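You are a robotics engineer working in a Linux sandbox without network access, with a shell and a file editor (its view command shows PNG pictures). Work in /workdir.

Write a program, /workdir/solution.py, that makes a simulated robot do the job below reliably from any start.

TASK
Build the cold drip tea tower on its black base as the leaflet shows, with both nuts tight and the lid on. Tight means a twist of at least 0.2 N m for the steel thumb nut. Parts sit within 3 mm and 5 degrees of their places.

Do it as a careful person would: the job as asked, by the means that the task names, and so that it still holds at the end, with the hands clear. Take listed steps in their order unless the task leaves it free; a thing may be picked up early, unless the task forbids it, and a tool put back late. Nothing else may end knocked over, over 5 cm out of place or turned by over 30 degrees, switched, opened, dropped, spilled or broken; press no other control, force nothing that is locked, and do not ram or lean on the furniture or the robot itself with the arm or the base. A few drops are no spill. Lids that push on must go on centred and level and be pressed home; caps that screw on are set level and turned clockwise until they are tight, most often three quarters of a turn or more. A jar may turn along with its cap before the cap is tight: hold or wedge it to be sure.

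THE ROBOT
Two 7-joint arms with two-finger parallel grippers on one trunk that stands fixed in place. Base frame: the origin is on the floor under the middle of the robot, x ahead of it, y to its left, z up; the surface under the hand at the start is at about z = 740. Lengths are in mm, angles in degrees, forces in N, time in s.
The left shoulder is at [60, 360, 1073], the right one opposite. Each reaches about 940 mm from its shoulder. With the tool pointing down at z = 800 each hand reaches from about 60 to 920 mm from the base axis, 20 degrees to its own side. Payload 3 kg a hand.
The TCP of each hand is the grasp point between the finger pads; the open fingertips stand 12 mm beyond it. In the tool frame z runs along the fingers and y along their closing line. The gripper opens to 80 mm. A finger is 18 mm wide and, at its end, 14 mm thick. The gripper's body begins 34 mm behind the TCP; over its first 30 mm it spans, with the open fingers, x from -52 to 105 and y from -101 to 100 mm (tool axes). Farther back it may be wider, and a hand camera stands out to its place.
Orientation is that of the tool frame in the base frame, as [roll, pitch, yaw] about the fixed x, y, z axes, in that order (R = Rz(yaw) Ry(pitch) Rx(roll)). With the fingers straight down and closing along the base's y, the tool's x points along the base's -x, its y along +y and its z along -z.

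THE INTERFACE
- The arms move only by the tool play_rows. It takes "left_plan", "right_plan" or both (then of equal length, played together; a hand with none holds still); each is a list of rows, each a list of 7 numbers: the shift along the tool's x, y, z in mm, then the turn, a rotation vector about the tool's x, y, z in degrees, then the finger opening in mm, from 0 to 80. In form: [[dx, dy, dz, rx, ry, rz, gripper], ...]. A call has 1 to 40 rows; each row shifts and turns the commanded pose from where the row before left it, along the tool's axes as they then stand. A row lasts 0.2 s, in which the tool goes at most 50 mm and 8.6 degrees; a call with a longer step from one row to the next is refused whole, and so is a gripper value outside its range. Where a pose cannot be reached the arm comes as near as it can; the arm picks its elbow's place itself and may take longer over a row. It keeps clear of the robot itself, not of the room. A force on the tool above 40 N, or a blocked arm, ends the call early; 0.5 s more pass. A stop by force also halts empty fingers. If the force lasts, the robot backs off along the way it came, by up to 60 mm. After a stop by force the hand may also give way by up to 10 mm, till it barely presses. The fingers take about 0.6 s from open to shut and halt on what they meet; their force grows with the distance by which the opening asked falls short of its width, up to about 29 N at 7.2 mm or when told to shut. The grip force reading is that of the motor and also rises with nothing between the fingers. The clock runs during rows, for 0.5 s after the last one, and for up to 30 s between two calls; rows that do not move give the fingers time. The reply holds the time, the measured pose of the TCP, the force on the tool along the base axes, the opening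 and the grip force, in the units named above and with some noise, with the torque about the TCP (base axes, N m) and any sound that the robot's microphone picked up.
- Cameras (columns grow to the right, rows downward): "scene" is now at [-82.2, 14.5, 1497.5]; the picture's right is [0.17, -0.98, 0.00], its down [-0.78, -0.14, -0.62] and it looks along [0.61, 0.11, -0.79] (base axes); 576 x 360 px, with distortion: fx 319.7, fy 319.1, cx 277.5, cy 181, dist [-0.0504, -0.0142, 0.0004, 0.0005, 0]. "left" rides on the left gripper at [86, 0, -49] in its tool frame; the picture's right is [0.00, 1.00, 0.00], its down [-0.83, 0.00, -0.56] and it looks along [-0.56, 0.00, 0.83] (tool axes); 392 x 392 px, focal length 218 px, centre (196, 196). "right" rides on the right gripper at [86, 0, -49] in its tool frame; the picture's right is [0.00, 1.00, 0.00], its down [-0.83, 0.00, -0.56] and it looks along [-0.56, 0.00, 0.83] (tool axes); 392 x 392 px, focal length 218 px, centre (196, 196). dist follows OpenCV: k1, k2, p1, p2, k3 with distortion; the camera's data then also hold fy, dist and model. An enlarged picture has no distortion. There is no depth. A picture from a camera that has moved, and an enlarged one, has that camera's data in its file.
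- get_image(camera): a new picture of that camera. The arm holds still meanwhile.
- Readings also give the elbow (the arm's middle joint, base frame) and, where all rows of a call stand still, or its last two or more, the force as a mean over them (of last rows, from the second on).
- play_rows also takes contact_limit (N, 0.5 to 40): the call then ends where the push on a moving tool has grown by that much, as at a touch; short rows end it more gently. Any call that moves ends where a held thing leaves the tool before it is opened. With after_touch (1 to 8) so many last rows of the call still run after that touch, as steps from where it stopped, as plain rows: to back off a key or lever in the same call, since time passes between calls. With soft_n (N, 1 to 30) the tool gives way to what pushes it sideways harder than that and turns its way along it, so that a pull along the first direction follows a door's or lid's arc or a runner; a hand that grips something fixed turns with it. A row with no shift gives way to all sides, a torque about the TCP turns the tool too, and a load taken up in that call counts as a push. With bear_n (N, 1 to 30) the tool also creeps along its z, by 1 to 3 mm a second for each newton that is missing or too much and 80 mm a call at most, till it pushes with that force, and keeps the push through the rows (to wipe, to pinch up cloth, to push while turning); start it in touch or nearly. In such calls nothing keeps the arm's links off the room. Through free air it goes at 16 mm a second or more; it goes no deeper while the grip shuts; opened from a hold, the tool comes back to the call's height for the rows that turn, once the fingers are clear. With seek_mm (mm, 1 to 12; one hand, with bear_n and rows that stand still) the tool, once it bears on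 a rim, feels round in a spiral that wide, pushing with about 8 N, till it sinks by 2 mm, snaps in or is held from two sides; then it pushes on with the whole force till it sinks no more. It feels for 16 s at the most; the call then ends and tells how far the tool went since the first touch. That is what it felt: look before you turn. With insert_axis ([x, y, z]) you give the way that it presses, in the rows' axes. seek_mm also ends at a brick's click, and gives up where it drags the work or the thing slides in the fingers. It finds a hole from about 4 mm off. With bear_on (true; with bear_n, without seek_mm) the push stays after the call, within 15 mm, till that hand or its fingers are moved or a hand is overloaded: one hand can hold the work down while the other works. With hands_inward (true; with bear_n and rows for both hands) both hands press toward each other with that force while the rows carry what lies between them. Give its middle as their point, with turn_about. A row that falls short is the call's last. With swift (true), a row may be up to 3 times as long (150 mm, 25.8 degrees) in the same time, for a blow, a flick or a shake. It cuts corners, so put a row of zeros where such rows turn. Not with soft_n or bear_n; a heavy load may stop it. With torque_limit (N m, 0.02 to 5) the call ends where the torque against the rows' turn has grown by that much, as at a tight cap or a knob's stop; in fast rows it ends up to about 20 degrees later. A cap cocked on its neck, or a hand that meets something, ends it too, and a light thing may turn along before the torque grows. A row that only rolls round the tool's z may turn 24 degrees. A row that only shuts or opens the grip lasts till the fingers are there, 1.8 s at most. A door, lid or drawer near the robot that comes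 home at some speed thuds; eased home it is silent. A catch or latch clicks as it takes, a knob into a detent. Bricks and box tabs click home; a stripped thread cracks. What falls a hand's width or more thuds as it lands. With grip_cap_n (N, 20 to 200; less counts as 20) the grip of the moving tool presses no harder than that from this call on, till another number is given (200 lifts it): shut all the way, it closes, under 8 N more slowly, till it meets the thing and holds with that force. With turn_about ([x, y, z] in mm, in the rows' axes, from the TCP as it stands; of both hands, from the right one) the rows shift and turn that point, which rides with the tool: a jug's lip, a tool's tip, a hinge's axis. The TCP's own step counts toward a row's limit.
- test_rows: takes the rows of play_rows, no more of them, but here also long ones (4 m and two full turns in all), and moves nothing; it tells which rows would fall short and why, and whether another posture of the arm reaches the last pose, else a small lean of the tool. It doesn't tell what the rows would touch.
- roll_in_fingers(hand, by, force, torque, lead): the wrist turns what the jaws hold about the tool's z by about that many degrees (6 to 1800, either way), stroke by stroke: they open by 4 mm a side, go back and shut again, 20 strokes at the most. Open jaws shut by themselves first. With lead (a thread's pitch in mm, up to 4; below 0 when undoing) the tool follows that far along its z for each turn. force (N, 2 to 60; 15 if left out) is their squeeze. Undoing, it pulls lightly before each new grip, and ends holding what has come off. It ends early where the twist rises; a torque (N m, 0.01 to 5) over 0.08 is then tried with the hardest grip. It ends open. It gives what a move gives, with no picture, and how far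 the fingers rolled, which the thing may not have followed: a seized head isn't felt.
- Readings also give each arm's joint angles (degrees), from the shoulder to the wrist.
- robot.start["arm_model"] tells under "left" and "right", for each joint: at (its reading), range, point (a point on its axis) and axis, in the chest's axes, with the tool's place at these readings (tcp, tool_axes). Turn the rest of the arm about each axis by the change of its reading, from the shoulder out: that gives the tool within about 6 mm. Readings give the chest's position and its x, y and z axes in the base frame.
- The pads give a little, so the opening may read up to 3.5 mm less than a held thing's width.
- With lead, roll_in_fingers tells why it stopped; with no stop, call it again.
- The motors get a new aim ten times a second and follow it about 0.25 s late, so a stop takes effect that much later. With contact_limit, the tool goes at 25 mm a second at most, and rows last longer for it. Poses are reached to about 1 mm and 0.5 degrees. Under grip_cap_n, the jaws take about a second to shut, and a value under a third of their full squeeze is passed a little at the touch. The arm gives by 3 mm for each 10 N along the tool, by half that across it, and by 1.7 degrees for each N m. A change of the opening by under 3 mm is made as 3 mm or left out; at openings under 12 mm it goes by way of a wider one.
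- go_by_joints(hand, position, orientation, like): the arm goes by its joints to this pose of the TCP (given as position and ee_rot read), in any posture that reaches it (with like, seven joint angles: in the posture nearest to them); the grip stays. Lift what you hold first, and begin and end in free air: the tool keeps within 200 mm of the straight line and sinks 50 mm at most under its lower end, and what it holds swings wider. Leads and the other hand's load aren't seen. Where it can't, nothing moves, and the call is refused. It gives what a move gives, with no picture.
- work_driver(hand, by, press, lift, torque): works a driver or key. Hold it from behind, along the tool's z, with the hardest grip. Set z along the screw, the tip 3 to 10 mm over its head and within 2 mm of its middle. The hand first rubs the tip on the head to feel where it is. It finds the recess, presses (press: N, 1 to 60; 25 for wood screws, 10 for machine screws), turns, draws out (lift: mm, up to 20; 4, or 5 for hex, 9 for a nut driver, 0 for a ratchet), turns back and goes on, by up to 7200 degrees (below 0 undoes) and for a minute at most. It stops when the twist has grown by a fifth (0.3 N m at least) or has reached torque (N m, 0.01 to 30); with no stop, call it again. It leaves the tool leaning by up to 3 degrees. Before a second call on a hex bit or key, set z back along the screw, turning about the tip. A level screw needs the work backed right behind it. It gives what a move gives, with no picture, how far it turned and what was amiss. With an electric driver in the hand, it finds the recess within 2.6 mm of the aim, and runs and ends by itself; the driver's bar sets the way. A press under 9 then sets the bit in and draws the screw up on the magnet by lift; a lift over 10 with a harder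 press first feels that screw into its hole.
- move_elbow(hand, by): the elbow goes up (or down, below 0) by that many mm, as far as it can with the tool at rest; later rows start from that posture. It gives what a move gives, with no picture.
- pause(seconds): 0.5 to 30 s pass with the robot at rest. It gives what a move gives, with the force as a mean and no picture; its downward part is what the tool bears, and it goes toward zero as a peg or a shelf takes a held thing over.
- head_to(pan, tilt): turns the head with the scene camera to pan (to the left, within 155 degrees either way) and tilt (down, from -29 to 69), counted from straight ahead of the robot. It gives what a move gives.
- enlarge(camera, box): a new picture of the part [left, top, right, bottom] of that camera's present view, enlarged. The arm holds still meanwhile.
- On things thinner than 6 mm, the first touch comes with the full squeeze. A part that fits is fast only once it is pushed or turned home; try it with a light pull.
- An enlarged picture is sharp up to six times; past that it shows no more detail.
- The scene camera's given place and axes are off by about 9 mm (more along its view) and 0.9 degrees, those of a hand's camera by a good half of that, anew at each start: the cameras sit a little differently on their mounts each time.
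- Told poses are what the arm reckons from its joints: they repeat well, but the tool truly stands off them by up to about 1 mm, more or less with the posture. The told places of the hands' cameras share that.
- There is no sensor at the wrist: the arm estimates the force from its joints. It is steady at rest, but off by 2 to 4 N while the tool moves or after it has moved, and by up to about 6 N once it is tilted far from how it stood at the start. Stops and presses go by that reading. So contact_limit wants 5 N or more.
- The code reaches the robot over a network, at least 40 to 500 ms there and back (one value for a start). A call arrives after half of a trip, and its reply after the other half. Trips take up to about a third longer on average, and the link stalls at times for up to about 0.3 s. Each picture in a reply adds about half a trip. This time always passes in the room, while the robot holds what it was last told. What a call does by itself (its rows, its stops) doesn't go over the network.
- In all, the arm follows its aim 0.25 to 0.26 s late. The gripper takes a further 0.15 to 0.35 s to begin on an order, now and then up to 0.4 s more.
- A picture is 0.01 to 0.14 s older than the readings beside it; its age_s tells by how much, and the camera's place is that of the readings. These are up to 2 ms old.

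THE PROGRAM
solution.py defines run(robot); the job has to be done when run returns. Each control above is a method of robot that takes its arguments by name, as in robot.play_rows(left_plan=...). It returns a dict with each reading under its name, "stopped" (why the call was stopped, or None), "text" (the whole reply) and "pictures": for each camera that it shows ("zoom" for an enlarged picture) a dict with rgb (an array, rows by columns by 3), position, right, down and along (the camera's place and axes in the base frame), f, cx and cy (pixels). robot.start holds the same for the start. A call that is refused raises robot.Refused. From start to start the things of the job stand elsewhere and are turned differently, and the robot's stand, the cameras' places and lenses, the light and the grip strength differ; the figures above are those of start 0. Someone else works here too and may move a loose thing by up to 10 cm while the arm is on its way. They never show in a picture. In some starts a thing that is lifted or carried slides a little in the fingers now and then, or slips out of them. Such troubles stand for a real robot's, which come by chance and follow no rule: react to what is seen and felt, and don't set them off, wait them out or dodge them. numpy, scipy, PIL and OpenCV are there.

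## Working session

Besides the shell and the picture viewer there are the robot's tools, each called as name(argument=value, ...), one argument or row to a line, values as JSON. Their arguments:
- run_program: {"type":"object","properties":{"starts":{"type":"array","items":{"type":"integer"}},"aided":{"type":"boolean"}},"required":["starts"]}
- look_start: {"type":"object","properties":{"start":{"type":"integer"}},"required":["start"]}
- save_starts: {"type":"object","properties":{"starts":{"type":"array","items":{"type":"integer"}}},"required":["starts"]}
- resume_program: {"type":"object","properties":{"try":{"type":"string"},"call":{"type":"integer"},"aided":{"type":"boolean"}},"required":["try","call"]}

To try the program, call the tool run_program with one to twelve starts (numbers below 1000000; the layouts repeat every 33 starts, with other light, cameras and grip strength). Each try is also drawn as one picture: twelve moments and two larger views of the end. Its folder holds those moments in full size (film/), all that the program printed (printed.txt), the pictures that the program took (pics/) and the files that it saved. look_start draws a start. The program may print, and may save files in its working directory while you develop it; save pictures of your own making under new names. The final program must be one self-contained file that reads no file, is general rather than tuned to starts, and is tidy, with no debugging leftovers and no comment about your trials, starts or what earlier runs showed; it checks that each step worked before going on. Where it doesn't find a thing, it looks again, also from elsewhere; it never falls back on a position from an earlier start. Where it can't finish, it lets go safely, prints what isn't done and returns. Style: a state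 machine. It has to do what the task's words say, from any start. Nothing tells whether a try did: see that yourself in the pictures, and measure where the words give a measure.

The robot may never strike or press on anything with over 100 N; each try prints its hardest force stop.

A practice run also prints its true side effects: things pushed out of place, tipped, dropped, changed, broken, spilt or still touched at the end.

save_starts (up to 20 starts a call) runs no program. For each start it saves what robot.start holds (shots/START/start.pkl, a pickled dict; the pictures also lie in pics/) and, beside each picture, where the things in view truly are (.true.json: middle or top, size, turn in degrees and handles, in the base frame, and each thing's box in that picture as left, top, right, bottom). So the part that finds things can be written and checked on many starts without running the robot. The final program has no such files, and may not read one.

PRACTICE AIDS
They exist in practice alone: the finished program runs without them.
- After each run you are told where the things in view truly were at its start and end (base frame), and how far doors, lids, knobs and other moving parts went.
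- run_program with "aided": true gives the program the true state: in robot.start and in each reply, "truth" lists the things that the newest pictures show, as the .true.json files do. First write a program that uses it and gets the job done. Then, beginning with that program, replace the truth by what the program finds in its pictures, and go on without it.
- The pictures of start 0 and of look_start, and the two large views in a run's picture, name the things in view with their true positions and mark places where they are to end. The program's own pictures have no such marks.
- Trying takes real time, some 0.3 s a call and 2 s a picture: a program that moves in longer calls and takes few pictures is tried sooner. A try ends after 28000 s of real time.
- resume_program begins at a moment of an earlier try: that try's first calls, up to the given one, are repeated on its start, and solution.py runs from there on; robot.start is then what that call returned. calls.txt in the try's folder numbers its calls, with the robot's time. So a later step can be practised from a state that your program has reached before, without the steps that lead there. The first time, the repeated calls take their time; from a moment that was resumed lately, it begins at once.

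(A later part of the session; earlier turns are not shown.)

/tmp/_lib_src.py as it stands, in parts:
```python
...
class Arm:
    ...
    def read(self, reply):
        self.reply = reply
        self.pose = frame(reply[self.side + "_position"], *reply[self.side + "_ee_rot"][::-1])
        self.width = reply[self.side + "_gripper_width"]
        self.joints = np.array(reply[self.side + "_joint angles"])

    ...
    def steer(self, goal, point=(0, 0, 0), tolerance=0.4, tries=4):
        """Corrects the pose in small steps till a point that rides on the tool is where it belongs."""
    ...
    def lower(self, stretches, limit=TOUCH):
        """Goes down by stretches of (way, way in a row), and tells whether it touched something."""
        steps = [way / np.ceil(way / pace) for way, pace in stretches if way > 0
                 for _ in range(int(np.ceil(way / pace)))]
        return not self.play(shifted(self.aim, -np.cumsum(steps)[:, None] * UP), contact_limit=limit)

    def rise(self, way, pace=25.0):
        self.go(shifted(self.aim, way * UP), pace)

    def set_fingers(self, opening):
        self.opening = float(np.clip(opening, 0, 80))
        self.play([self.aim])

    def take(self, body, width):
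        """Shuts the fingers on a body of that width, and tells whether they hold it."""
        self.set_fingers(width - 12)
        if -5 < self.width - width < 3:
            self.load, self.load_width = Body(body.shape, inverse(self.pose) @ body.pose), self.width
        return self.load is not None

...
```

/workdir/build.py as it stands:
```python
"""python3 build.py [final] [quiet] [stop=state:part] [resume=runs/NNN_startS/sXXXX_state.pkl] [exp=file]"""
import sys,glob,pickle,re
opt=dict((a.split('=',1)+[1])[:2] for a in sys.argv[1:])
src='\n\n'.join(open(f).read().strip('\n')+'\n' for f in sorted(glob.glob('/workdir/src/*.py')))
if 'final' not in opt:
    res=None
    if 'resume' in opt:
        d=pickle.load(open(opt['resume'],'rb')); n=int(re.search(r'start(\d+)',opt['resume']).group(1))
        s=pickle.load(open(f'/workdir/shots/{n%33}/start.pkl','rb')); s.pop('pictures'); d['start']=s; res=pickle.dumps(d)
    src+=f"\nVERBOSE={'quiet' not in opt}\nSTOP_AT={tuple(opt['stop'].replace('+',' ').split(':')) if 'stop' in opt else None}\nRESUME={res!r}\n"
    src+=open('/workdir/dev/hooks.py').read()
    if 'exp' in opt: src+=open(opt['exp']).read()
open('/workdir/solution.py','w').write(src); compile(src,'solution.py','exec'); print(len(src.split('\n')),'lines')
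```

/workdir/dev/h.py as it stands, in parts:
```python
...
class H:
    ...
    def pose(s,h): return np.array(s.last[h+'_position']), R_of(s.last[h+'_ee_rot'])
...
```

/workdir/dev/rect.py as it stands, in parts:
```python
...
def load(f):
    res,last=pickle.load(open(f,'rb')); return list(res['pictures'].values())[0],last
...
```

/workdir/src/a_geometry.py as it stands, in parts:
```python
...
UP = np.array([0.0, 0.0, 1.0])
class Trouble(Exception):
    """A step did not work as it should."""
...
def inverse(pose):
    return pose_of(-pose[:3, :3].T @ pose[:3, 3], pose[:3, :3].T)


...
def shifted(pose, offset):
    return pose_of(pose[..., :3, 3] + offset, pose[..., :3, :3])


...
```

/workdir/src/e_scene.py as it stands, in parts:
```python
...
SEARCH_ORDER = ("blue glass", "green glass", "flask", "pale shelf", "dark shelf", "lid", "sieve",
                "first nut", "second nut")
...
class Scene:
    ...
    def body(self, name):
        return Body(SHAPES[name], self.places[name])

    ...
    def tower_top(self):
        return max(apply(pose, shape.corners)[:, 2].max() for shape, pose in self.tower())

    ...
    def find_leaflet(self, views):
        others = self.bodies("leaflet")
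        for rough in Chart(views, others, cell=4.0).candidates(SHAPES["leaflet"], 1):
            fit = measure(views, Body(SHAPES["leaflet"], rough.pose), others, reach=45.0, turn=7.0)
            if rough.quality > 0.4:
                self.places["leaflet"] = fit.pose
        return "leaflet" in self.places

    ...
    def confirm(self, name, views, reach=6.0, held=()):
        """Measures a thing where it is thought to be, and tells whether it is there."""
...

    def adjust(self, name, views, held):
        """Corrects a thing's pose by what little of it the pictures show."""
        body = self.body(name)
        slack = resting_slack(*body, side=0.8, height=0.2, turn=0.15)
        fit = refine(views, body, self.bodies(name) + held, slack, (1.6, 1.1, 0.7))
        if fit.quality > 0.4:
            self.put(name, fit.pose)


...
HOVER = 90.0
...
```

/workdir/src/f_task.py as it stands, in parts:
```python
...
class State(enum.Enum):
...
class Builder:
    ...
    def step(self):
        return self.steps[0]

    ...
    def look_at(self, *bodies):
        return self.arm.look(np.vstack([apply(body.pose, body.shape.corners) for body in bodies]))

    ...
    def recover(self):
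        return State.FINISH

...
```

```bash
cd /workdir && cat src/f_task.py dev/hooks.py dev/lib.py
```

```text
# ---------------------------------------------------------------------------------------------
# The job
# ---------------------------------------------------------------------------------------------

class State(enum.Enum):
    PARK = "park"
    FIND_BASE = "find_base"
    CALIBRATE = "calibrate"
    SURVEY = "survey"
    CHOOSE = "choose"
    APPROACH = "approach"
    GRASP = "grasp"
    SET_DOWN = "set_down"
    CARRY = "carry"
    INSERT = "insert"
    TIGHTEN = "tighten"
    RELEASE = "release"
    CHECK = "check"
    RECOVER = "recover"
    FINISH = "finish"
    DONE = "done"


SAFE_HEIGHT = 1045.0        # the fingertips pass over the posts and the leaflet
CARRY_HEIGHT = 110.0        # a part's foot passes over the loose parts
GAP = 7.0                   # between a part and its support, for the last look
NUDGES = [(0, 0), (0, 0)] + [(r * np.cos(a), r * np.sin(a)) for r, n in ((0.9, 5), (1.8, 8))
                             for a in np.arange(n) * 4 * np.pi / (n + 1 - n % 2)]
QUARTERS = [(x, y, x + 200, y + 200) for x in (0, 192) for y in (0, 192)]
# Where a hand looks at the table from: x, y outwards on its own side, z, yaw inwards, tilt.
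VIEWPOINTS = ((470, 220, 1230, 0, -15), (680, 150, 1120, 0, -15), (380, 330, 1120, 60, -5),
              (640, 300, 1120, 110, -5), (420, 60, 1130, -50, -10))


class Builder:
    """The state machine: each state is a method that returns the next state."""

    def __init__(self, robot):
        self.robot, self.scene = robot, Scene()
        self.arms = [Arm(robot, "left"), Arm(robot, "right")]
        self.planner = Planner(self.scene, self.arms)
        self.steps = list(STEPS)    # those still to do
        self.troubles = Counter()
        self.arm = self.pick = self.relay = self.spin = None

    def run(self):
        state = State.PARK
        while state is not State.DONE:
            try:
                state = getattr(self, state.value)()
            except (Trouble, self.robot.Refused) as trouble:
                state = self.after(trouble, state)

    @property
    def step(self):
        return self.steps[0]

    def after(self, trouble, state):
        """The state that follows a trouble."""
        print(f"{self.step.part}, {state.value}: {trouble}")
        self.troubles[self.step.part] += 1
        if self.troubles[self.step.part] > 1 or state is State.FINISH:
            return State.FINISH if state is not State.FINISH else State.DONE
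        return state if state in (State.PARK, State.FIND_BASE, State.CALIBRATE) else State.RECOVER

    # ----- moving and looking

    def travel(self, arm, goal, floor=0.0):
        for other in self.arms:
            if other is not arm:
                self.stow(other)
        arm.travel(goal, self.planner.cloud(arm), floor)

    def stow(self, arm):
        home = tool_pose((330, 520 * np.sign(arm.chain.shoulder[1]), 1150), 0)
        if apart(arm.pose, home)[0] > 10:
            arm.travel(home, self.planner.cloud(arm), SAFE_HEIGHT)

    def held(self, view):
        return [Body(self.arm.load.shape, view.tool @ self.arm.load.pose)] if self.arm.load else []

    def look_at(self, *bodies):
        return self.arm.look(np.vstack([apply(body.pose, body.shape.corners) for body in bodies]))

    def measure_load(self, view):
        """Finds out how the part sits in the fingers."""
        fit = measure_held(view, self.arm.load)
        if fit.quality < 0.4:
            raise Trouble("the part is not seen in the fingers")
        self.arm.load = Body(self.arm.load.shape, fit.pose)

    def locate(self, name, view, reach=12.0):
        """Measures a thing in the picture; if it has been moved, looks around for it."""
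        if not (self.scene.confirm(name, [view], reach, self.held(view))
                or self.scene.find(name, [view], self.scene.places[name][:3, 3])):
            raise Trouble(f"the {name} is not where it was")

    def over_seat(self, height):
        """The tool pose that holds the part's foot at this height over its support's."""
        return self.scene.seat(self.step, height) @ self.spin @ inverse(self.arm.load.pose)

    def foot_height(self):
        return (inverse(self.scene.places[self.step.support]) @ self.arm.pose @ self.arm.load.pose)[2, 3]

    # ----- getting ready

    def park(self):
        for arm in self.arms:
            arm.rise(max(0.0, SAFE_HEIGHT + 20 - arm.pose[2, 3]))
        for arm in self.arms:
            self.stow(arm)
        return State.FIND_BASE

    def find_base(self):
        camera = Camera()
        for pan, tilt in ((0, 50), (20, 45), (-20, 55)):
            self.robot.head_to(pan=pan, tilt=tilt)
            view = View(self.robot.get_image(camera="scene")["pictures"]["scene"], camera)
            for fit in Chart([view], [], cell=4.0).candidates(SHAPES["base"], 1):
                if fit.quality > 0.5:
                    self.scene.places["base"] = fit.pose
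                    return State.CALIBRATE
        raise Trouble("the base is not seen")

    def calibrate(self):
        """Each hand's camera finds its own mount from pictures of the base."""
        for arm in self.arms:
            sightings, base = [], self.scene.places["base"]
            for pose in self.planner.views_of_base(arm):
                self.travel(arm, pose, SAFE_HEIGHT)
                view = arm.look(apply(base, ROUGH_BASE.corners * 1.15) if sightings else None)
                if not sightings:
                    found = Chart([view], [], base[:2, 3] - 280, base[:2, 3] + 280).candidates(SHAPES["base"], 1)
                    base = found[0].pose if found else base
                fit, sighting = sight_base(view, base, 25.0)
                if fit.quality > 0.6:
                    sightings.append(sighting)
                    base, miss = calibrate(arm.camera, sightings, base)
                    self.scene.places["base"] = base
            if len(sightings) < 4 or miss > 1.0:
                raise Trouble(f"the {arm.side} camera's pictures of the base do not agree")
        return State.SURVEY

    def survey(self):
        """Looks over the table, from one place after another, till every thing is found."""
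        views = []
        for number, (x, y, z, yaw, tilt) in enumerate(VIEWPOINTS):
            for arm in self.arms[::-1]:
                side = np.sign(arm.chain.shoulder[1])
                self.travel(arm, tool_pose((x, side * y, z), -side * yaw, tilt), SAFE_HEIGHT)
                views += [arm.look(box=box) for box in QUARTERS]
            if "leaflet" not in self.scene.places:
                self.scene.find_leaflet(views)
            for name in SEARCH_ORDER:
                if name not in self.scene.places:
                    self.scene.find(name, views)
            self.scene.find_table(views)
            if len(self.scene.places) == len(SHAPES):
                break
        for name in ("leaflet", self.step.part):
            if name not in self.scene.places:
                raise Trouble(f"the {name} is not seen")
        return State.CHOOSE

    # ----- taking a part

    def choose(self):
        if self.step.part not in self.scene.places:
            return State.SURVEY
        self.pick, self.relay = self.planner.choose(self.step)
        self.arm = self.pick.arm
        return State.APPROACH

    def approach(self):
        """Comes over the part and looks whether it is still there."""
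        name, arm = self.step.part, self.arm
        planned = self.scene.places[name]
        arm.set_fingers(self.pick.grip.opening)
        self.travel(arm, shifted(self.pick.pose, HOVER * UP), TABLE + CARRY_HEIGHT + 12)
        self.locate(name, arm.look())
        distance, angle = apart(planned, self.scene.places[name])
        if distance > 10 or angle > 8 and SHAPES[name].symmetry == 180:
            return State.CHOOSE
        self.pick = self.pick._replace(pose=self.scene.places[name] @ inverse(planned) @ self.pick.pose)
        return State.GRASP

    def grasp(self):
        name, arm, goal = self.step.part, self.arm, self.pick.pose
        arm.go(shifted(goal, HOVER * UP))
        if arm.lower([(HOVER - 35, 5.0)]):
            raise Trouble("the hand met something over the part")
        arm.steer(shifted(goal, 35 * UP), tolerance=0.7, tries=2)
        if arm.lower([(arm.pose[2, 3] - goal[2, 3], 2.5)]):
            raise Trouble("the fingers met something beside the part")
        planned = self.scene.places[name]
        if not self.scene.confirm(name, [self.look_at(self.scene.body(name))], 4.0):
            raise Trouble("the part is not between the fingers")
        arm.steer(self.scene.places[name] @ inverse(planned) @ goal, tolerance=0.7, tries=2)
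        if not arm.take(self.scene.body(name), self.pick.grip.width):
            raise Trouble("the fingers shut on nothing")
        del self.scene.places[name]
        arm.rise(HOVER)
        return State.SET_DOWN if self.relay else State.CARRY

    def set_down(self):
        """Puts the part on a free spot from which it can be taken for the tower."""
        name, arm = self.step.part, self.arm
        self.measure_load(self.look_at(Body(arm.load.shape, arm.pose @ arm.load.pose)))
        goal = self.planner.relay(self.step, arm, inverse(arm.load.pose), self.pick.grip.opening,
                                  self.planner.seaters(self.step))
        if goal is None:
            raise Trouble("there is no free spot for the part")
        self.travel(arm, shifted(goal, HOVER * UP), goal[2, 3] + CARRY_HEIGHT)
        spot = goal @ arm.load.pose
        self.measure_load(arm.look())
        arm.go(shifted(spot @ inverse(arm.load.pose), HOVER * UP))
        arm.lower([(HOVER - 6, 5.0), (10, 1.0)])
        pose = arm.pose @ arm.load.pose
        if abs(pose[2, 3] - TABLE) > 5:
            raise Trouble("the part met something over the table")
        arm.let_go(self.pick.grip.opening)
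        self.scene.put(name, frame((*pose[:2, 3], TABLE), bearing(pose[:3, 0])))
        arm.rise(HOVER)
        self.locate(name, arm.look())
        return State.CHOOSE

    # ----- putting it into the tower

    def carry(self):
        """Brings the part over the tower and measures both."""
        step, arm = self.step, self.arm
        seated, merit = self.planner.seating(arm, step, inverse(arm.load.pose), self.pick.grip.width + 6)
        if not np.isfinite(merit):
            return State.SET_DOWN
        self.spin = inverse(self.scene.seat(step)) @ seated @ arm.load.pose
        over = self.over_seat(self.scene.tower_top() + 25 - self.scene.places[step.support][2, 3])
        # A shelf is held aside, as it would hide the posts.
        aside = 3.5 * over[:3, 1] * arm.load.pose[1, 3] * (arm.load.shape.symmetry == 180)
        self.travel(arm, shifted(over, aside))
        view = arm.look()
        self.measure_load(view)
        self.locate(step.support, view)
        return State.INSERT

    def insert(self):
        """Lowers the part into its place; where it catches, looks again and feels around."""
        step, arm = self.step, self.arm
        shelf = arm.load.shape.symmetry == 180
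        high = max(step.entry + GAP, self.scene.tower_top() + 12 - self.scene.places[step.support][2, 3])
        arm.go(self.over_seat(high), 15.0)
        if arm.lower([(self.foot_height() - step.entry - GAP, 4.0)]):
            raise Trouble("the part met something over its place")
        for number, nudge in enumerate(NUDGES):
            if number < 2:
                self.aim_at_seat(shelf)
            arm.steer(shifted(self.over_seat(step.entry + (GAP - 4 if number else GAP - 3)), (*nudge, 0)),
                      arm.load.pose[:3, 3])
            if self.sink():
                return State.TIGHTEN if "nut" in step.part else State.RELEASE
            arm.rise(step.entry + (GAP if number == 0 else 3) - self.foot_height(), 6.0)
        raise Trouble("the part does not go in")

    def aim_at_seat(self, shelf):
        step, arm = self.step, self.arm
        load = Body(arm.load.shape, arm.pose @ arm.load.pose)
        view = self.look_at(load) if shelf else arm.look(np.vstack([
            apply(load.pose, load.shape.corners * [1.3, 1.3, 0.8]),
            apply(self.scene.seat(step, step.entry), load.shape.corners * [1.3, 1.3, 0] - 8 * UP)]))
        self.measure_load(view)
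        if not shelf:
            self.scene.adjust(step.support, [view], self.held(view))

    def sink(self):
        """Lowers the part till it touches, and tells whether it is in."""
        step, arm = self.step, self.arm
        height, depth = self.foot_height(), step.entry - step.seat
        short = 4.0 if step.part == "sieve" else -3.0
        if "nut" in step.part:
            arm.lower([(height - step.seat, 0.7)])
            return self.foot_height() < step.entry - 1.2
        arm.lower([(height - step.entry + 3, 0.8), (depth - 3 - max(short, 3), 3.0), (max(short, 3) - short, 0.7)])
        return self.foot_height() < step.seat + max(short, 0) + 2.0

    def tighten(self):
        arm = self.arm
        arm.load = None
        for _ in range(4):
            arm.call("roll_in_fingers", by=1800, force=15, torque=0.35, lead=1.25)
            print(arm.reply["text"])
            if "twist" in arm.reply["text"]:
                break
        arm.opening = arm.width
        return State.RELEASE

    def release(self):
        step, arm = self.step, self.arm
        if step.part == "lid":
            arm.lower([(3.0, 0.4)], limit=10.0)
        arm.let_go(self.pick.grip.width + (6 if step.part != "sieve" else 16))
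        self.scene.places[step.part] = self.scene.seat(step) @ self.spin
        self.scene.built.append(step.part)
        arm.rise(max(45.0, self.scene.tower_top() + 35 - arm.pose[2, 3]), 15.0)
        return State.CHECK

    def check(self):
        step = self.step
        seated = self.scene.body(step.part)
        fit = measure([self.look_at(seated)], seated, self.scene.bodies(step.part), 3.0, 2.0, height=3.0)
        if fit.quality < 0.4 or apart(fit.pose, seated.pose)[0] > 3:
            raise Trouble("the part is not seen in its place")
        self.scene.places[step.part] = pose_of((*fit.pose[:2, 3], seated.pose[2, 3]), fit.pose[:3, :3])
        print(f"The {step.part} is in place.")
        del self.steps[0]
        return State.CHOOSE if self.steps else State.FINISH

    # ----- after a trouble, and at the end

    def recover(self):
        return State.FINISH

    def finish(self):
        for arm in self.arms:
            arm.let_go(min(80, arm.width + 8))
            arm.rise(max(0.0, SAFE_HEIGHT + 60 - arm.pose[2, 3]))
            self.stow(arm)
        print("Not done: " + ", ".join(step.part for step in self.steps) if self.steps else "The tower is built.")
        return State.DONE


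def run(robot):
    Builder(robot).run()


# ============================ development hooks (not part of the final program) ================
import pickle as _pickle, time as _time, traceback as _tb, os as _os
from PIL import Image as _Image
np.set_printoptions(precision=2, suppress=True, linewidth=220)
_NAMES={'tea tower base':'base','amber tea flask':'flask','green leaf glass':'green glass','blue water glass':'blue glass','dark lower shelf':'dark shelf','pale upper shelf':'pale shelf','leaf sieve':'sieve','wooden tower lid':'lid','steel thumb nut':'nut','tea tower leaflet':'leaflet'}
class _D: t=0; calls=0; pics=0; builder=None; log=[]; truth=[]; n=0; last=None
def _p(*a): print(f'[{_D.t:6.1f} c{_D.calls}]',*a,flush=True)
class _Robot:
    def __init__(s,r): s._r=r; s.start=r.start; s.Refused=r.Refused
    def __getattr__(s,k):
        f=getattr(s._r,k)
        def g(**kw):
            try: res=f(**kw)
            except s._r.Refused as e:
                _p('REFUSED',k,e); raise
            _D.calls+=1; _D.t=res.get('t',_D.t)
            if k in('get_image','enlarge'):
                _D.pics+=1
                if 'truth' in res: _D.truth=res['truth']
                return res
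            _D.last=res
            side=kw.get('hand') or ('left' if 'left_plan' in kw else 'right')
            extra=[l for l in res['text'].split('\n') if l and not l.startswith(('t:','left_','right_','chest','head','left joints','right joints','truth'))]
            if k!='head_to' and (VERBOSE or extra or res['stopped']):
                rows=kw.get(side+'_plan')
                _p('   ',k if not rows else f'rows{len(rows)}',side[0],res[side+'_position'],res[side+'_ee_rot'],'F',res[side+'_wrist_force'],'M',res[side+'_moment'],'w',res[side+'_gripper_width'],'j3',res[side+'_joint angles'][2],res['stopped'] or '',extra or '')
            return res
        return g
def _pose(p): return f'{p[:3,3]} yaw {bearing(p[:3,0]):.2f} lean {lean(p):.2f}'
def _overlay(view,bodies,others,tag):
    im=cv2.resize(view.rgb,None,fx=2,fy=2,interpolation=cv2.INTER_CUBIC).copy()
    for b in bodies:
        pts,_=view.outline(b,others)
        for u,v in view.project(pts)*2: cv2.circle(im,(int(u*8-4),int(v*8-4)),6,(255,0,255),-1,cv2.LINE_AA,3)
    _D.n+=1; _Image.fromarray(im).save(f'o{_D.n:03d}_{tag.replace(" ","_")}.jpg',quality=85)
def _name(shape): return next((n for n,s in SHAPES.items() if s is shape),'?')
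def _pack(v): return dict(rgb=v.rgb,told=v.told,focal=v.focal,centre=v.centre,nominal=v.nominal,mount=v.camera.mount,tints=list(v.camera.tints),tool=getattr(v,'tool',None),width=getattr(v,'width',80))
def _dump(kind,**kw):
    for k in ('views',):
        kw[k]=[_pack(v) for v in kw[k]]
    kw['places']=dict(_D.builder.scene.places); kw['built']=list(_D.builder.scene.built); kw['truth']=_D.truth
    _pickle.dump(kw,open(f'd{_D.n:03d}_{kind}.pkl','wb'))
def _true(name,pose):
    c=[t for t in _D.truth if _NAMES.get(t['name']) and _NAMES[t['name']] in name]
    if not c: return ''
    mid=apply(pose,[0,0,SHAPES[name].corners[:,2].max()/2])
    t=min(c,key=lambda t:length(np.array(t['centre'])-mid))
    return f"| truth-est {np.array(t['centre'])-mid} yaw {t['yaw']} tilt {t.get('tilt')}"
def _wrap(owner,name,after):
    f=getattr(owner,name) if not isinstance(owner,dict) else owner[name]
    def g(*a,**k):
        r=f(*a,**k); after(r,*a,**k); return r
    if isinstance(owner,dict): owner[name]=g
    else: setattr(owner,name,g)
_G=globals()
def _a_look(r,arm,*a,**k): r.width=arm.width
_wrap(Arm,'look',_a_look)
def _a_held(r,view,load):
    n=_name(load.shape); d=r.pose@inverse(load.pose)
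    _p('  held',n,f'q {r.quality:.2f} foot {r.pose[:3,3]} moved {r.pose[:3,3]-load.pose[:3,3]} turn {rotation_vector(d[:3,:3])}',_true(n,view.tool@r.pose))
    _overlay(view,[Body(load.shape,view.tool@r.pose)],[],'held_'+n); _dump('held',views=[view],name=n,prior=load.pose,fit=tuple(r))
_wrap(_G,'measure_held',_a_held)
def _a_measure(r,views,body,others,*a,**k):
    n=_name(body.shape)
    if len(views)==1:
        _p('  measure',n,f'q {r.quality:.2f} col {colour_match(views,Body(body.shape,r.pose),others):.2f}',_pose(r.pose),'moved',r.pose[:3,3]-body.pose[:3,3],_true(n,r.pose))
        _overlay(views[0],[Body(body.shape,r.pose)],others,'measure_'+n); _dump('measure',views=views,name=n,prior=body.pose,fit=tuple(r),others=[(_name(o.shape),o.pose) for o in others])
_wrap(_G,'measure',_a_measure)
_adjust=Scene.adjust
def _adj(s,name,views,held):
    old=s.places[name]; _adjust(s,name,views,held); new=s.places[name]
    _p('  adjust',name,_pose(new),'moved',new[:3,3]-old[:3,3]); _overlay(views[0],[s.body(name)],s.bodies(name)+held,'adjust_'+name)
Scene.adjust=_adj
def _a_find(r,s,name,views,*a,**k):
    _p('  find',name,r,_pose(s.places[name]) if r else '',_true(name,s.places[name]) if r else '')
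_wrap(Scene,'find',_a_find)
def _a_table(r,s,views):
    _D.n+=1; _dump('survey',views=views)
    if 'leaflet' in s.places: _p('  leaflet',_pose(s.places['leaflet']),_true('leaflet',s.places['leaflet']))
_wrap(Scene,'find_table',_a_table)
def _a_cal(r,camera,sightings,base): _p('  calibrate',len(sightings),_pose(r[0]),f'miss {r[1]:.2f}',camera.mount[:3,3],rotation_vector(camera.mount[:3,:3]))
_wrap(_G,'calibrate',_a_cal)
def _a_sight(r,view,*a):
    if r[0].quality<0.75: _p('  sight_base q',round(r[0].quality,2)); _overlay(view,[Body(SHAPES['base'],r[0].pose)],[],'sight')
_wrap(_G,'sight_base',_a_sight)
def _a_choose(r,pl,step):
    pick=r[0]; gaps,ease=pick.arm.room(pick.pose[None],pl.cloud(pick.arm,step.part),pick.grip.opening)
    _p('  choose',step.part,pick.arm.side,'relay' if r[1] else 'direct',f'w {pick.grip.width:.0f} tilt {180-lean(pick.pose):.0f} gap {gaps[0]:.0f} ease {ease[0]:.0f}',pick.pose[:3,3])
_wrap(Planner,'choose',_a_choose)
def _a_sink(r,b): _p('  sink',r,f'foot {b.foot_height():.1f} entry {b.step.entry} seat {b.step.seat}', 'off',(inverse(b.scene.seat(b.step))@b.arm.pose@b.arm.load.pose)[:2,3],'F',b.arm.reply[b.arm.side+'_wrist_force'])
_wrap(Builder,'sink',_a_sink)
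def _state(name):
    f=getattr(Builder,name)
    def g(b):
        _p('STATE',name,b.steps[0].part if b.steps else '',f'cpu {_time.process_time():.0f} pics {_D.pics}')
        if name in('carry','insert','tighten','choose','release','recover'): _save(b,name)
        if (name,b.steps[0].part if b.steps else '')==STOP_AT: raise SystemExit
        return f(b)
    setattr(Builder,name,g)
def _save(b,state):
    d=dict(state=state,places=b.scene.places,built=b.scene.built,table=b.scene.table,steps=[tuple(s) for s in b.steps],relay=b.relay,spin=b.spin,arm=b.arm and b.arm.side,
      pick=b.pick and (tuple(b.pick.grip),b.pick.pose),
      arms=[dict(aim=a.aim,opening=a.opening,load=a.load and (_name(a.load.shape),a.load.pose),load_width=a.load_width,mount=a.camera.mount,offsets=a.camera.offsets,tints=a.camera.tints) for a in b.arms])
    _pickle.dump(d,open(f's{_D.calls:04d}_{state}.pkl','wb'))
def _restore(b,d):
    b.scene.places,b.scene.built,b.scene.table=d['places'],d['built'],d['table']
    b.steps=[s for s in STEPS if s.part in [t[0] for t in d['steps']]]; b.relay=d['relay']; b.spin=d['spin']
    for a,e in zip(b.arms,d['arms']):
        a.aim,a.opening,a.load_width=e['aim'],e['opening'],e['load_width']; a.load=e['load'] and Body(SHAPES[e['load'][0]],e['load'][1])
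        a.camera.mount,a.camera.offsets,a.camera.tints=e['mount'],e['offsets'],e['tints']
        if a.side==d['arm']: b.arm=a
    if d['pick']: b.pick=Pick(b.arm,Grip(*d['pick'][0]),d['pick'][1],0)
    return State(d['state'])
for _s in State:
    if _s is not State.DONE: _state(_s.value)
def run(robot):
    r=_Robot(robot)
    if RESUME:
        d=_pickle.loads(RESUME); st=dict(d['start']); st.update({k:v for k,v in robot.start.items() if k!='arm_model'})
        if 'left_position' not in robot.start: st.update(r.pause(seconds=0.5))
        r.start=st
    b=_D.builder=Builder(r)
    try:
        if RESUME:
            first=_restore(b,d); b.park=lambda: first
        if 'experiment' in _G: experiment(b)
        else: b.run()
    except SystemExit: pass
    except Exception: _tb.print_exc(file=__import__('sys').stdout)
    _p('END',f'cpu {_time.process_time():.0f} pics {_D.pics}')
import pickle,json,time,sys,glob,os
_src=''.join(open(f).read()+'\n' for f in sorted(glob.glob('/workdir/src/*.py')))
open('/tmp/_lib_src.py','w').write(_src)
exec(compile(_src,'/tmp/_lib_src.py','exec'))
np.set_printoptions(precision=2,suppress=True,linewidth=200)
NAMES={'tea tower base':'base','amber tea flask':'flask','green leaf glass':'green glass','blue water glass':'blue glass','dark lower shelf':'dark shelf','pale upper shelf':'pale shelf','leaf sieve':'sieve','wooden tower lid':'lid','steel thumb nut':'first nut','tea tower leaflet':'leaflet'}
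def truth_of(things):
    T={}
    for t in things:
        n=NAMES.get(t['name'])
        if n is None: continue
        if n in T: n='second nut'
        T[n]=frame([*t['centre'][:2],t['centre'][2]-t['size'][2]/2],t['yaw'])
    return T
def shot(i):
    s=pickle.load(open(f'/workdir/shots/{i%33}/start.pkl','rb'))
    return s,truth_of(json.load(open(f'/workdir/shots/{i%33}/pics/000_scene.true.json'))['things'])
def overlay(view, bodies, others=(), scale=2, colours=((255,0,255),(0,255,255),(255,255,0),(255,0,0))):
    im=cv2.resize(view.rgb,None,fx=scale,fy=scale,interpolation=cv2.INTER_CUBIC).copy()
    for k,b in enumerate(bodies):
        pts,_=view.outline(b,[o for o in list(others)+list(bodies) if o is not b])
        for u,v in view.project(pts)*scale:
            cv2.circle(im,(int(u*8-4),int(v*8-4)),6,colours[k%len(colours)],-1,cv2.LINE_AA,3)
    return im
def sheet(images,out,cols=3,size=520):
    from PIL import Image
    rows=(len(images)+cols-1)//cols
    W=Image.new('RGB',(cols*size,rows*size))
    for k,im in enumerate(images):
        im=Image.fromarray(im); s=size/max(im.size); im=im.resize((int(im.width*s),int(im.height*s)),Image.LANCZOS)
        W.paste(im,((k%cols)*size,(k//cols)*size))
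    W.save(out)
def topview(places,extra=(),title=''):
    im=np.full((700,700,3),255,np.uint8)
    def px(p): return np.stack([350-(p[...,1]-50)*0.7,700-(p[...,0]-100)*0.7],-1)
    for n,p in places.items():
        for h in SHAPES[n].hulls:
            cv2.polylines(im,[cv2.convexHull(px(apply(p,h)).astype(np.int32))],True,(0,0,0),1)
        cv2.putText(im,n,tuple(px(p[:3,3]).astype(int).tolist()),0,0.45,(200,0,0),1)
    for b in extra:
        for h in b.shape.hulls:
            cv2.polylines(im,[cv2.convexHull(px(apply(b.pose,h)).astype(np.int32))],True,(0,0,255),1)
    for y in (360,-360): cv2.circle(im,tuple(px(np.array([60,y])).astype(int).tolist()),int(800*0.7),(0,160,0),1)
    cv2.putText(im,title,(5,20),0,0.7,(0,0,0),2)
    return im
```

```bash
cd /workdir && python3 - <<'EOF'
import re
p='src/f_task.py'; s=open(p).read()
s=s.replace('''        if self.troubles[self.step.part] > 1 or state is State.FINISH:''','''        if self.troubles[self.step.part] > 3 or state is State.FINISH:''')
s=s.replace('''            if "leaflet" not in self.scene.places:
                self.scene.find_leaflet(views)
''','''            if number == 0:
                self.scene.review(views)
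            if "leaflet" not in self.scene.places:
                self.scene.find_leaflet(views)
''')
s=s.replace('''    def recover(self):
        return State.FINISH
''','''    def recover(self):
        """Backs off; a part that is still held is tried again, else the table is looked over anew."""
        arm, name = self.arm, self.step.part
        if arm is None:
            return State.SURVEY
        if arm.load and arm.width < arm.load_width - 4:
            arm.load = None
        if arm.load:
            arm.rise(max(20.0, self.scene.tower_top() + 25 - (arm.pose @ arm.load.pose)[2, 3]), 10.0)
            return State.SET_DOWN if self.relay else State.CARRY
        arm.set_fingers(max(arm.opening, self.pick.grip.width + 6))
        arm.rise(HOVER, 15.0)
        if name in self.scene.built:
            self.scene.built.remove(name)
        self.scene.places.pop(name, None)
        return State.SURVEY
''')
open(p,'w').write(s)
p='src/e_scene.py'; s=open(p).read()
s=s.replace('''    def adjust(self, name, views, held):''','''    def review(self, views):
        """Forgets the loose parts that the pictures do not show in their places."""
        for name in SEARCH_ORDER:
            if name in self.places and name not in self.built and not self.confirm(name, views):
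                del self.places[name]

    def adjust(self, name, views, held):''')
open(p,'w').write(s)
EOF
python3 build.py; ls runs/009_start16; cat runs/009_start16/printed.txt | cut -c1-260 | tail -60
```

```text
1781 lines
calls.txt
d002_survey.pkl
d003_survey.pkl
d004_measure.pkl
d005_measure.pkl
d006_held.pkl
d007_measure.pkl
d008_held.pkl
d010_measure.pkl
d011_measure.pkl
film
film.png
o001_sight.jpg
o004_measure_flask.jpg
o005_measure_flask.jpg
o006_held_flask.jpg
o007_measure_base.jpg
o008_held_flask.jpg
o009_adjust_base.jpg
o010_measure_flask.jpg
o011_measure_dark_shelf.jpg
pics
printed.txt
s0050_choose.pkl
s0059_carry.pkl
s0061_insert.pkl
s0069_release.pkl
s0072_choose.pkl
s0078_recover.pkl
solution.py
[ 107.6 c39]     rows21 l [329.7, 519.8, 1150.6] [180.0, -0.1, 179.9] F [-0.1, 0.2, 1.7] M [-0.15, -0.08, 0.02] w 80.1 j3 -20.5  
[ 114.0 c40]     rows29 r [678.9, -149.5, 1120.3] [-179.9, -14.9, -179.9] F [1.6, 1.1, 1.4] M [-0.31, 0.35, 0.11] w 80.1 j3 -16.1  
[ 120.8 c45]     rows29 r [328.3, -520.2, 1150.8] [179.9, -0.1, 179.9] F [1.3, 0.1, 2.0] M [-0.26, 0.19, 0.09] w 80.1 j3 -27.6  
[ 127.2 c46]     rows29 l [679.5, 149.2, 1120.5] [179.9, -15.0, -179.7] F [0.1, 1.0, 1.1] M [-0.25, -0.21, 0.0] w 80.1 j3 -3.2  
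[ 127.2 c50]   find green glass True [819.47 141.5  740.49] yaw -0.00 lean 0.00 | truth-est [ 0.53 -0.5  -0.49] yaw -180.0 tilt 0
[ 127.2 c50]   leaflet [728.93 401.42 739.94] yaw -9.20 lean 0.00 | truth-est [ -3.93 -18.41   0.56] yaw -9.0 tilt 0
[ 127.2 c50] STATE choose flask cpu 22 pics 27
[ 127.2 c50]   choose flask left direct w 56 tilt 0 gap 50 ease 33 [746.93  18.98 789.29]
[ 127.2 c50] STATE approach flask cpu 22 pics 27
[ 131.5 c51]     rows1 l [679.8, 149.4, 1120.7] [179.9, -15.1, -179.7] F [0.2, 1.0, 0.9] M [-0.15, -0.16, -0.18] w 75.9 j3 -3.2  
[ 135.9 c52]     rows19 l [747.5, 19.0, 880.0] [-179.8, 0.1, -159.9] F [-0.6, 1.6, 1.4] M [-0.27, -0.12, 0.04] w 75.9 j3 -6.5  
[ 135.9 c53]   measure flask q 0.78 col 0.67 [748.47  19.36 740.07] yaw -0.00 lean 0.01 moved [ 1.53  0.38 -1.22] | truth-est [ 0.53 -0.35 -0.07] yaw -79.0 tilt 0
[ 135.9 c53] STATE grasp flask cpu 22 pics 28
[ 137.0 c54]     rows2 l [748.4, 19.2, 879.1] [-179.8, 0.1, -159.9] F [-1.2, 1.6, 1.3] M [-0.2, -0.23, 0.21] w 75.9 j3 -6.5  
[ 139.7 c55]     rows11 l [748.2, 19.5, 823.8] [-179.8, 0.1, -159.9] F [-0.8, 2.1, 1.9] M [-0.14, -0.23, 0.09] w 75.9 j3 -6.1  
[ 143.3 c56]     rows15 l [748.3, 19.3, 788.2] [-179.8, 0.1, -159.9] F [-0.1, 1.4, 1.4] M [-0.28, 0.0, 0.1] w 75.9 j3 -5.8  
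[ 143.3 c57]   measure flask q 0.75 col 0.89 [748.14  19.25 740.44] yaw -0.00 lean 0.01 moved [-0.33 -0.11  0.37] | truth-est [ 0.87 -0.24 -0.44] yaw -79.0 tilt 0
[ 144.6 c58]     rows1 l [748.2, 19.4, 787.9] [-179.8, 0.1, -159.9] F [-0.4, 1.4, 1.4] M [-0.26, -0.01, 0.13] w 54.9 j3 -5.8  
[ 146.6 c59]     rows7 l [748.8, 19.4, 877.6] [-179.8, 0.1, -159.9] F [-0.4, 0.7, -1.2] M [-0.12, -0.05, 0.05] w 54.9 j3 -6.2  
[ 146.6 c59] STATE carry flask cpu 23 pics 29
[ 151.3 c60]     rows20 l [508.8, 83.4, 1036.9] [180.0, -0.1, 140.8] F [0.6, 2.5, -1.4] M [-0.2, 0.06, -0.03] w 54.9 j3 1.8  
[ 151.3 c61]   held flask q 0.62 foot [-0.11  0.59 47.35] moved [-0.31  0.54 -0.12] turn [ 0.04 -0.28  0.  ] | truth-est [-0.   -0.69 -0.75] yaw -139.0 tilt 0
[ 151.3 c61]   measure base q 0.83 col 0.87 [507.64  85.19 739.94] yaw 0.46 lean 0.00 moved [-0.78  0.96 -0.06] | truth-est [ 0.36 -0.2   0.06] yaw 1.0 tilt 0
[ 151.3 c61] STATE insert flask cpu 23 pics 30
[ 152.8 c62]     rows3 l [507.8, 84.5, 1024.1] [180.0, 0.0, 140.8] F [-0.9, 2.4, 1.1] M [-0.31, -0.01, 0.1] w 54.9 j3 1.8  
[ 161.3 c63]     rows40 l [506.8, 84.5, 863.3] [180.0, -0.1, 140.8] F [0.5, 1.3, 0.0] M [-0.14, 0.07, 0.09] w 54.9 j3 -0.6  
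[ 163.9 c64]     rows10 l [507.1, 84.3, 823.4] [180.0, -0.1, 140.8] F [-0.6, 1.0, 2.8] M [-0.23, -0.14, 0.11] w 54.9 j3 -0.3  
[ 163.9 c65]   held flask q 0.70 foot [-0.31  0.65 47.07] moved [-0.2   0.06 -0.28] turn [-0.05 -0.37  0.  ] | truth-est [ 0.64 -0.48 -0.51] yaw -139.0 tilt 0
[ 163.9 c65]   adjust base [507.61  85.78 740.24] yaw 0.57 lean 0.00 moved [-0.03  0.59  0.3 ]
[ 165.0 c66]     rows2 l [507.3, 85.0, 823.3] [-179.6, -0.5, 140.8] F [-0.7, 0.1, 2.3] M [-0.07, -0.14, -0.01] w 54.9 j3 -0.1  
[ 166.0 c67]     rows2 l [507.3, 85.0, 823.4] [-179.6, -0.4, 140.8] F [-0.7, 0.2, 2.3] M [-0.06, -0.1, 0.0] w 54.9 j3 -0.1  
[ 166.9 c68]     rows2 l [507.4, 85.2, 822.9] [-179.9, -0.7, 140.4] F [-0.8, 0.0, 2.5] M [-0.01, -0.25, 0.08] w 54.9 j3 -0.3  
[ 170.9 c69]     rows19 l [507.2, 85.4, 812.4] [-179.9, -0.6, 140.4] F [-0.6, 1.4, 3.4] M [-0.33, -0.19, 0.0] w 54.9 j3 -0.2 stopped in row 17 (left hand): the force on the tool changed by as much as was asked; the commanded pose now lies on the row's line, as
[ 170.9 c69]   sink True foot 25.1 entry 31.5 seat 24.0 off [-0.19  0.17] F [-0.6, 1.4, 3.4]
[ 170.9 c69] STATE release flask cpu 23 pics 31
[ 172.1 c70]     rows1 l [507.2, 85.4, 812.5] [-179.9, -0.6, 140.4] F [-0.5, 1.1, 3.3] M [-0.29, -0.17, -0.01] w 61.9 j3 -0.2  
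[ 176.7 c71]     rows20 l [506.5, 85.8, 998.3] [-179.9, -0.6, 140.4] F [-0.6, 1.9, -1.7] M [-0.08, -0.09, 0.12] w 61.9 j3 0.6  
[ 176.7 c71] STATE check flask cpu 23 pics 31
[ 176.7 c72]   measure flask q 0.74 col 0.00 [507.01  86.16 764.27] yaw -59.43 lean 0.01 moved [-0.6   0.37  0.02] | truth-est [-0.01 -1.16 -0.27] yaw -139.0 tilt 0
The flask is in place.
[ 176.7 c72] STATE choose dark shelf cpu 23 pics 32
[ 176.7 c72]   choose dark shelf left direct w 12 tilt 0 gap 49 ease 55 [ 472.14 -130.29  754.8 ]
[ 176.7 c72] STATE approach dark shelf cpu 23 pics 32
[ 178.2 c73]     rows1 l [506.5, 85.7, 999.4] [-179.9, -0.6, 140.4] F [-0.7, 2.3, -1.3] M [-0.19, -0.22, 0.06] w 25.8 j3 0.6  
[ 182.6 c74]     rows19 l [472.1, -130.0, 844.5] [180.0, -0.1, 86.2] F [-0.8, 2.8, 1.5] M [-0.34, -0.13, -0.08] w 25.8 j3 9.1  
[ 182.6 c75]   measure dark shelf q 0.98 col 0.94 [ 495.66 -130.89  740.62] yaw 85.82 lean 0.01 moved [0.7  0.92 0.31] | truth-est [ 0.34 -1.11 -0.62] yaw -94.0 tilt 0
[ 182.6 c75] STATE grasp dark shelf cpu 23 pics 33
[ 183.8 c76]     rows2 l [473.1, -129.0, 844.3] [-180.0, -0.1, 85.7] F [-1.4, 2.5, 1.4] M [-0.37, -0.42, 0.05] w 25.8 j3 9.2  
[ 186.5 c77]     rows11 l [472.8, -129.1, 789.8] [-180.0, -0.1, 85.7] F [-0.8, 1.8, 2.7] M [-0.37, -0.08, 0.02] w 25.8 j3 8.4  
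[ 189.6 c78]     rows14 l [473.4, -129.3, 766.0] [-180.0, -0.1, 85.7] F [-0.3, 2.4, 2.1] M [-0.31, -0.19, 0.0] w 25.8 j3 8.0 stopped in row 13 (left hand): the force on the tool changed by as much as was asked; the commanded pose now lies on the row's line, as
dark shelf, grasp: the fingers met something beside the part
[ 189.6 c78] STATE recover dark shelf cpu 23 pics 33
[ 189.6 c78] STATE finish dark shelf cpu 23 pics 33
[ 190.8 c79]     rows1 l [473.4, -129.3, 766.1] [-180.0, -0.1, 85.7] F [-0.1, 1.9, 1.1] M [-0.3, -0.27, -0.01] w 33.9 j3 8.0  
[ 195.7 c80]     rows22 l [472.5, -129.1, 1104.3] [-180.0, -0.1, 85.7] F [-0.6, 1.2, -0.3] M [-0.28, -0.2, -0.05] w 33.9 j3 13.9  
[ 204.3 c81]     rows40 l [327.9, 519.8, 1149.5] [179.9, 0.1, -180.0] F [0.3, 2.9, 0.9] M [-0.26, 0.04, 0.04] w 33.9 j3 -16.6  
[ 205.1 c82]     rows1 r [328.6, -520.2, 1150.7] [179.9, -0.2, 179.9] F [0.9, 0.1, -0.1] M [-0.14, 0.36, 0.04] w 80.1 j3 -27.5  
[ 206.0 c83]     rows2 r [328.6, -520.2, 1150.7] [179.9, -0.2, 179.9] F [0.9, 0.1, 0.0] M [-0.14, 0.35, 0.04] w 80.1 j3 -27.5  
Not done: dark shelf, green glass, sieve, pale shelf, first nut, second nut, blue glass, lid
[ 206.0 c83] END cpu 23 pics 33
```

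```bash
cd /workdir && python3 - <<'EOF'
p='src/f_task.py'; s=open(p).read()
old=s[s.index("        arm.steer(shifted(goal, 35 * UP), tolerance=0.7, tries=2)"):s.index("        if not arm.take(")]
new='''        for height in (35.0, 0.0):
            planned = self.scene.places[name]
            if not self.scene.confirm(name, [self.look_at(self.scene.body(name))], 4.0):
                raise Trouble("the part is not under the fingers")
            goal = self.scene.places[name] @ inverse(planned) @ goal
            arm.steer(shifted(goal, height * UP), tolerance=0.7, tries=2)
            if height and arm.lower([(arm.pose[2, 3] - goal[2, 3], 2.5)]):
                raise Trouble("the fingers met something beside the part")
'''
s=s.replace(old,new)
open(p,'w').write(s)
EOF
python3 build.py
```

```text
1782 lines
```

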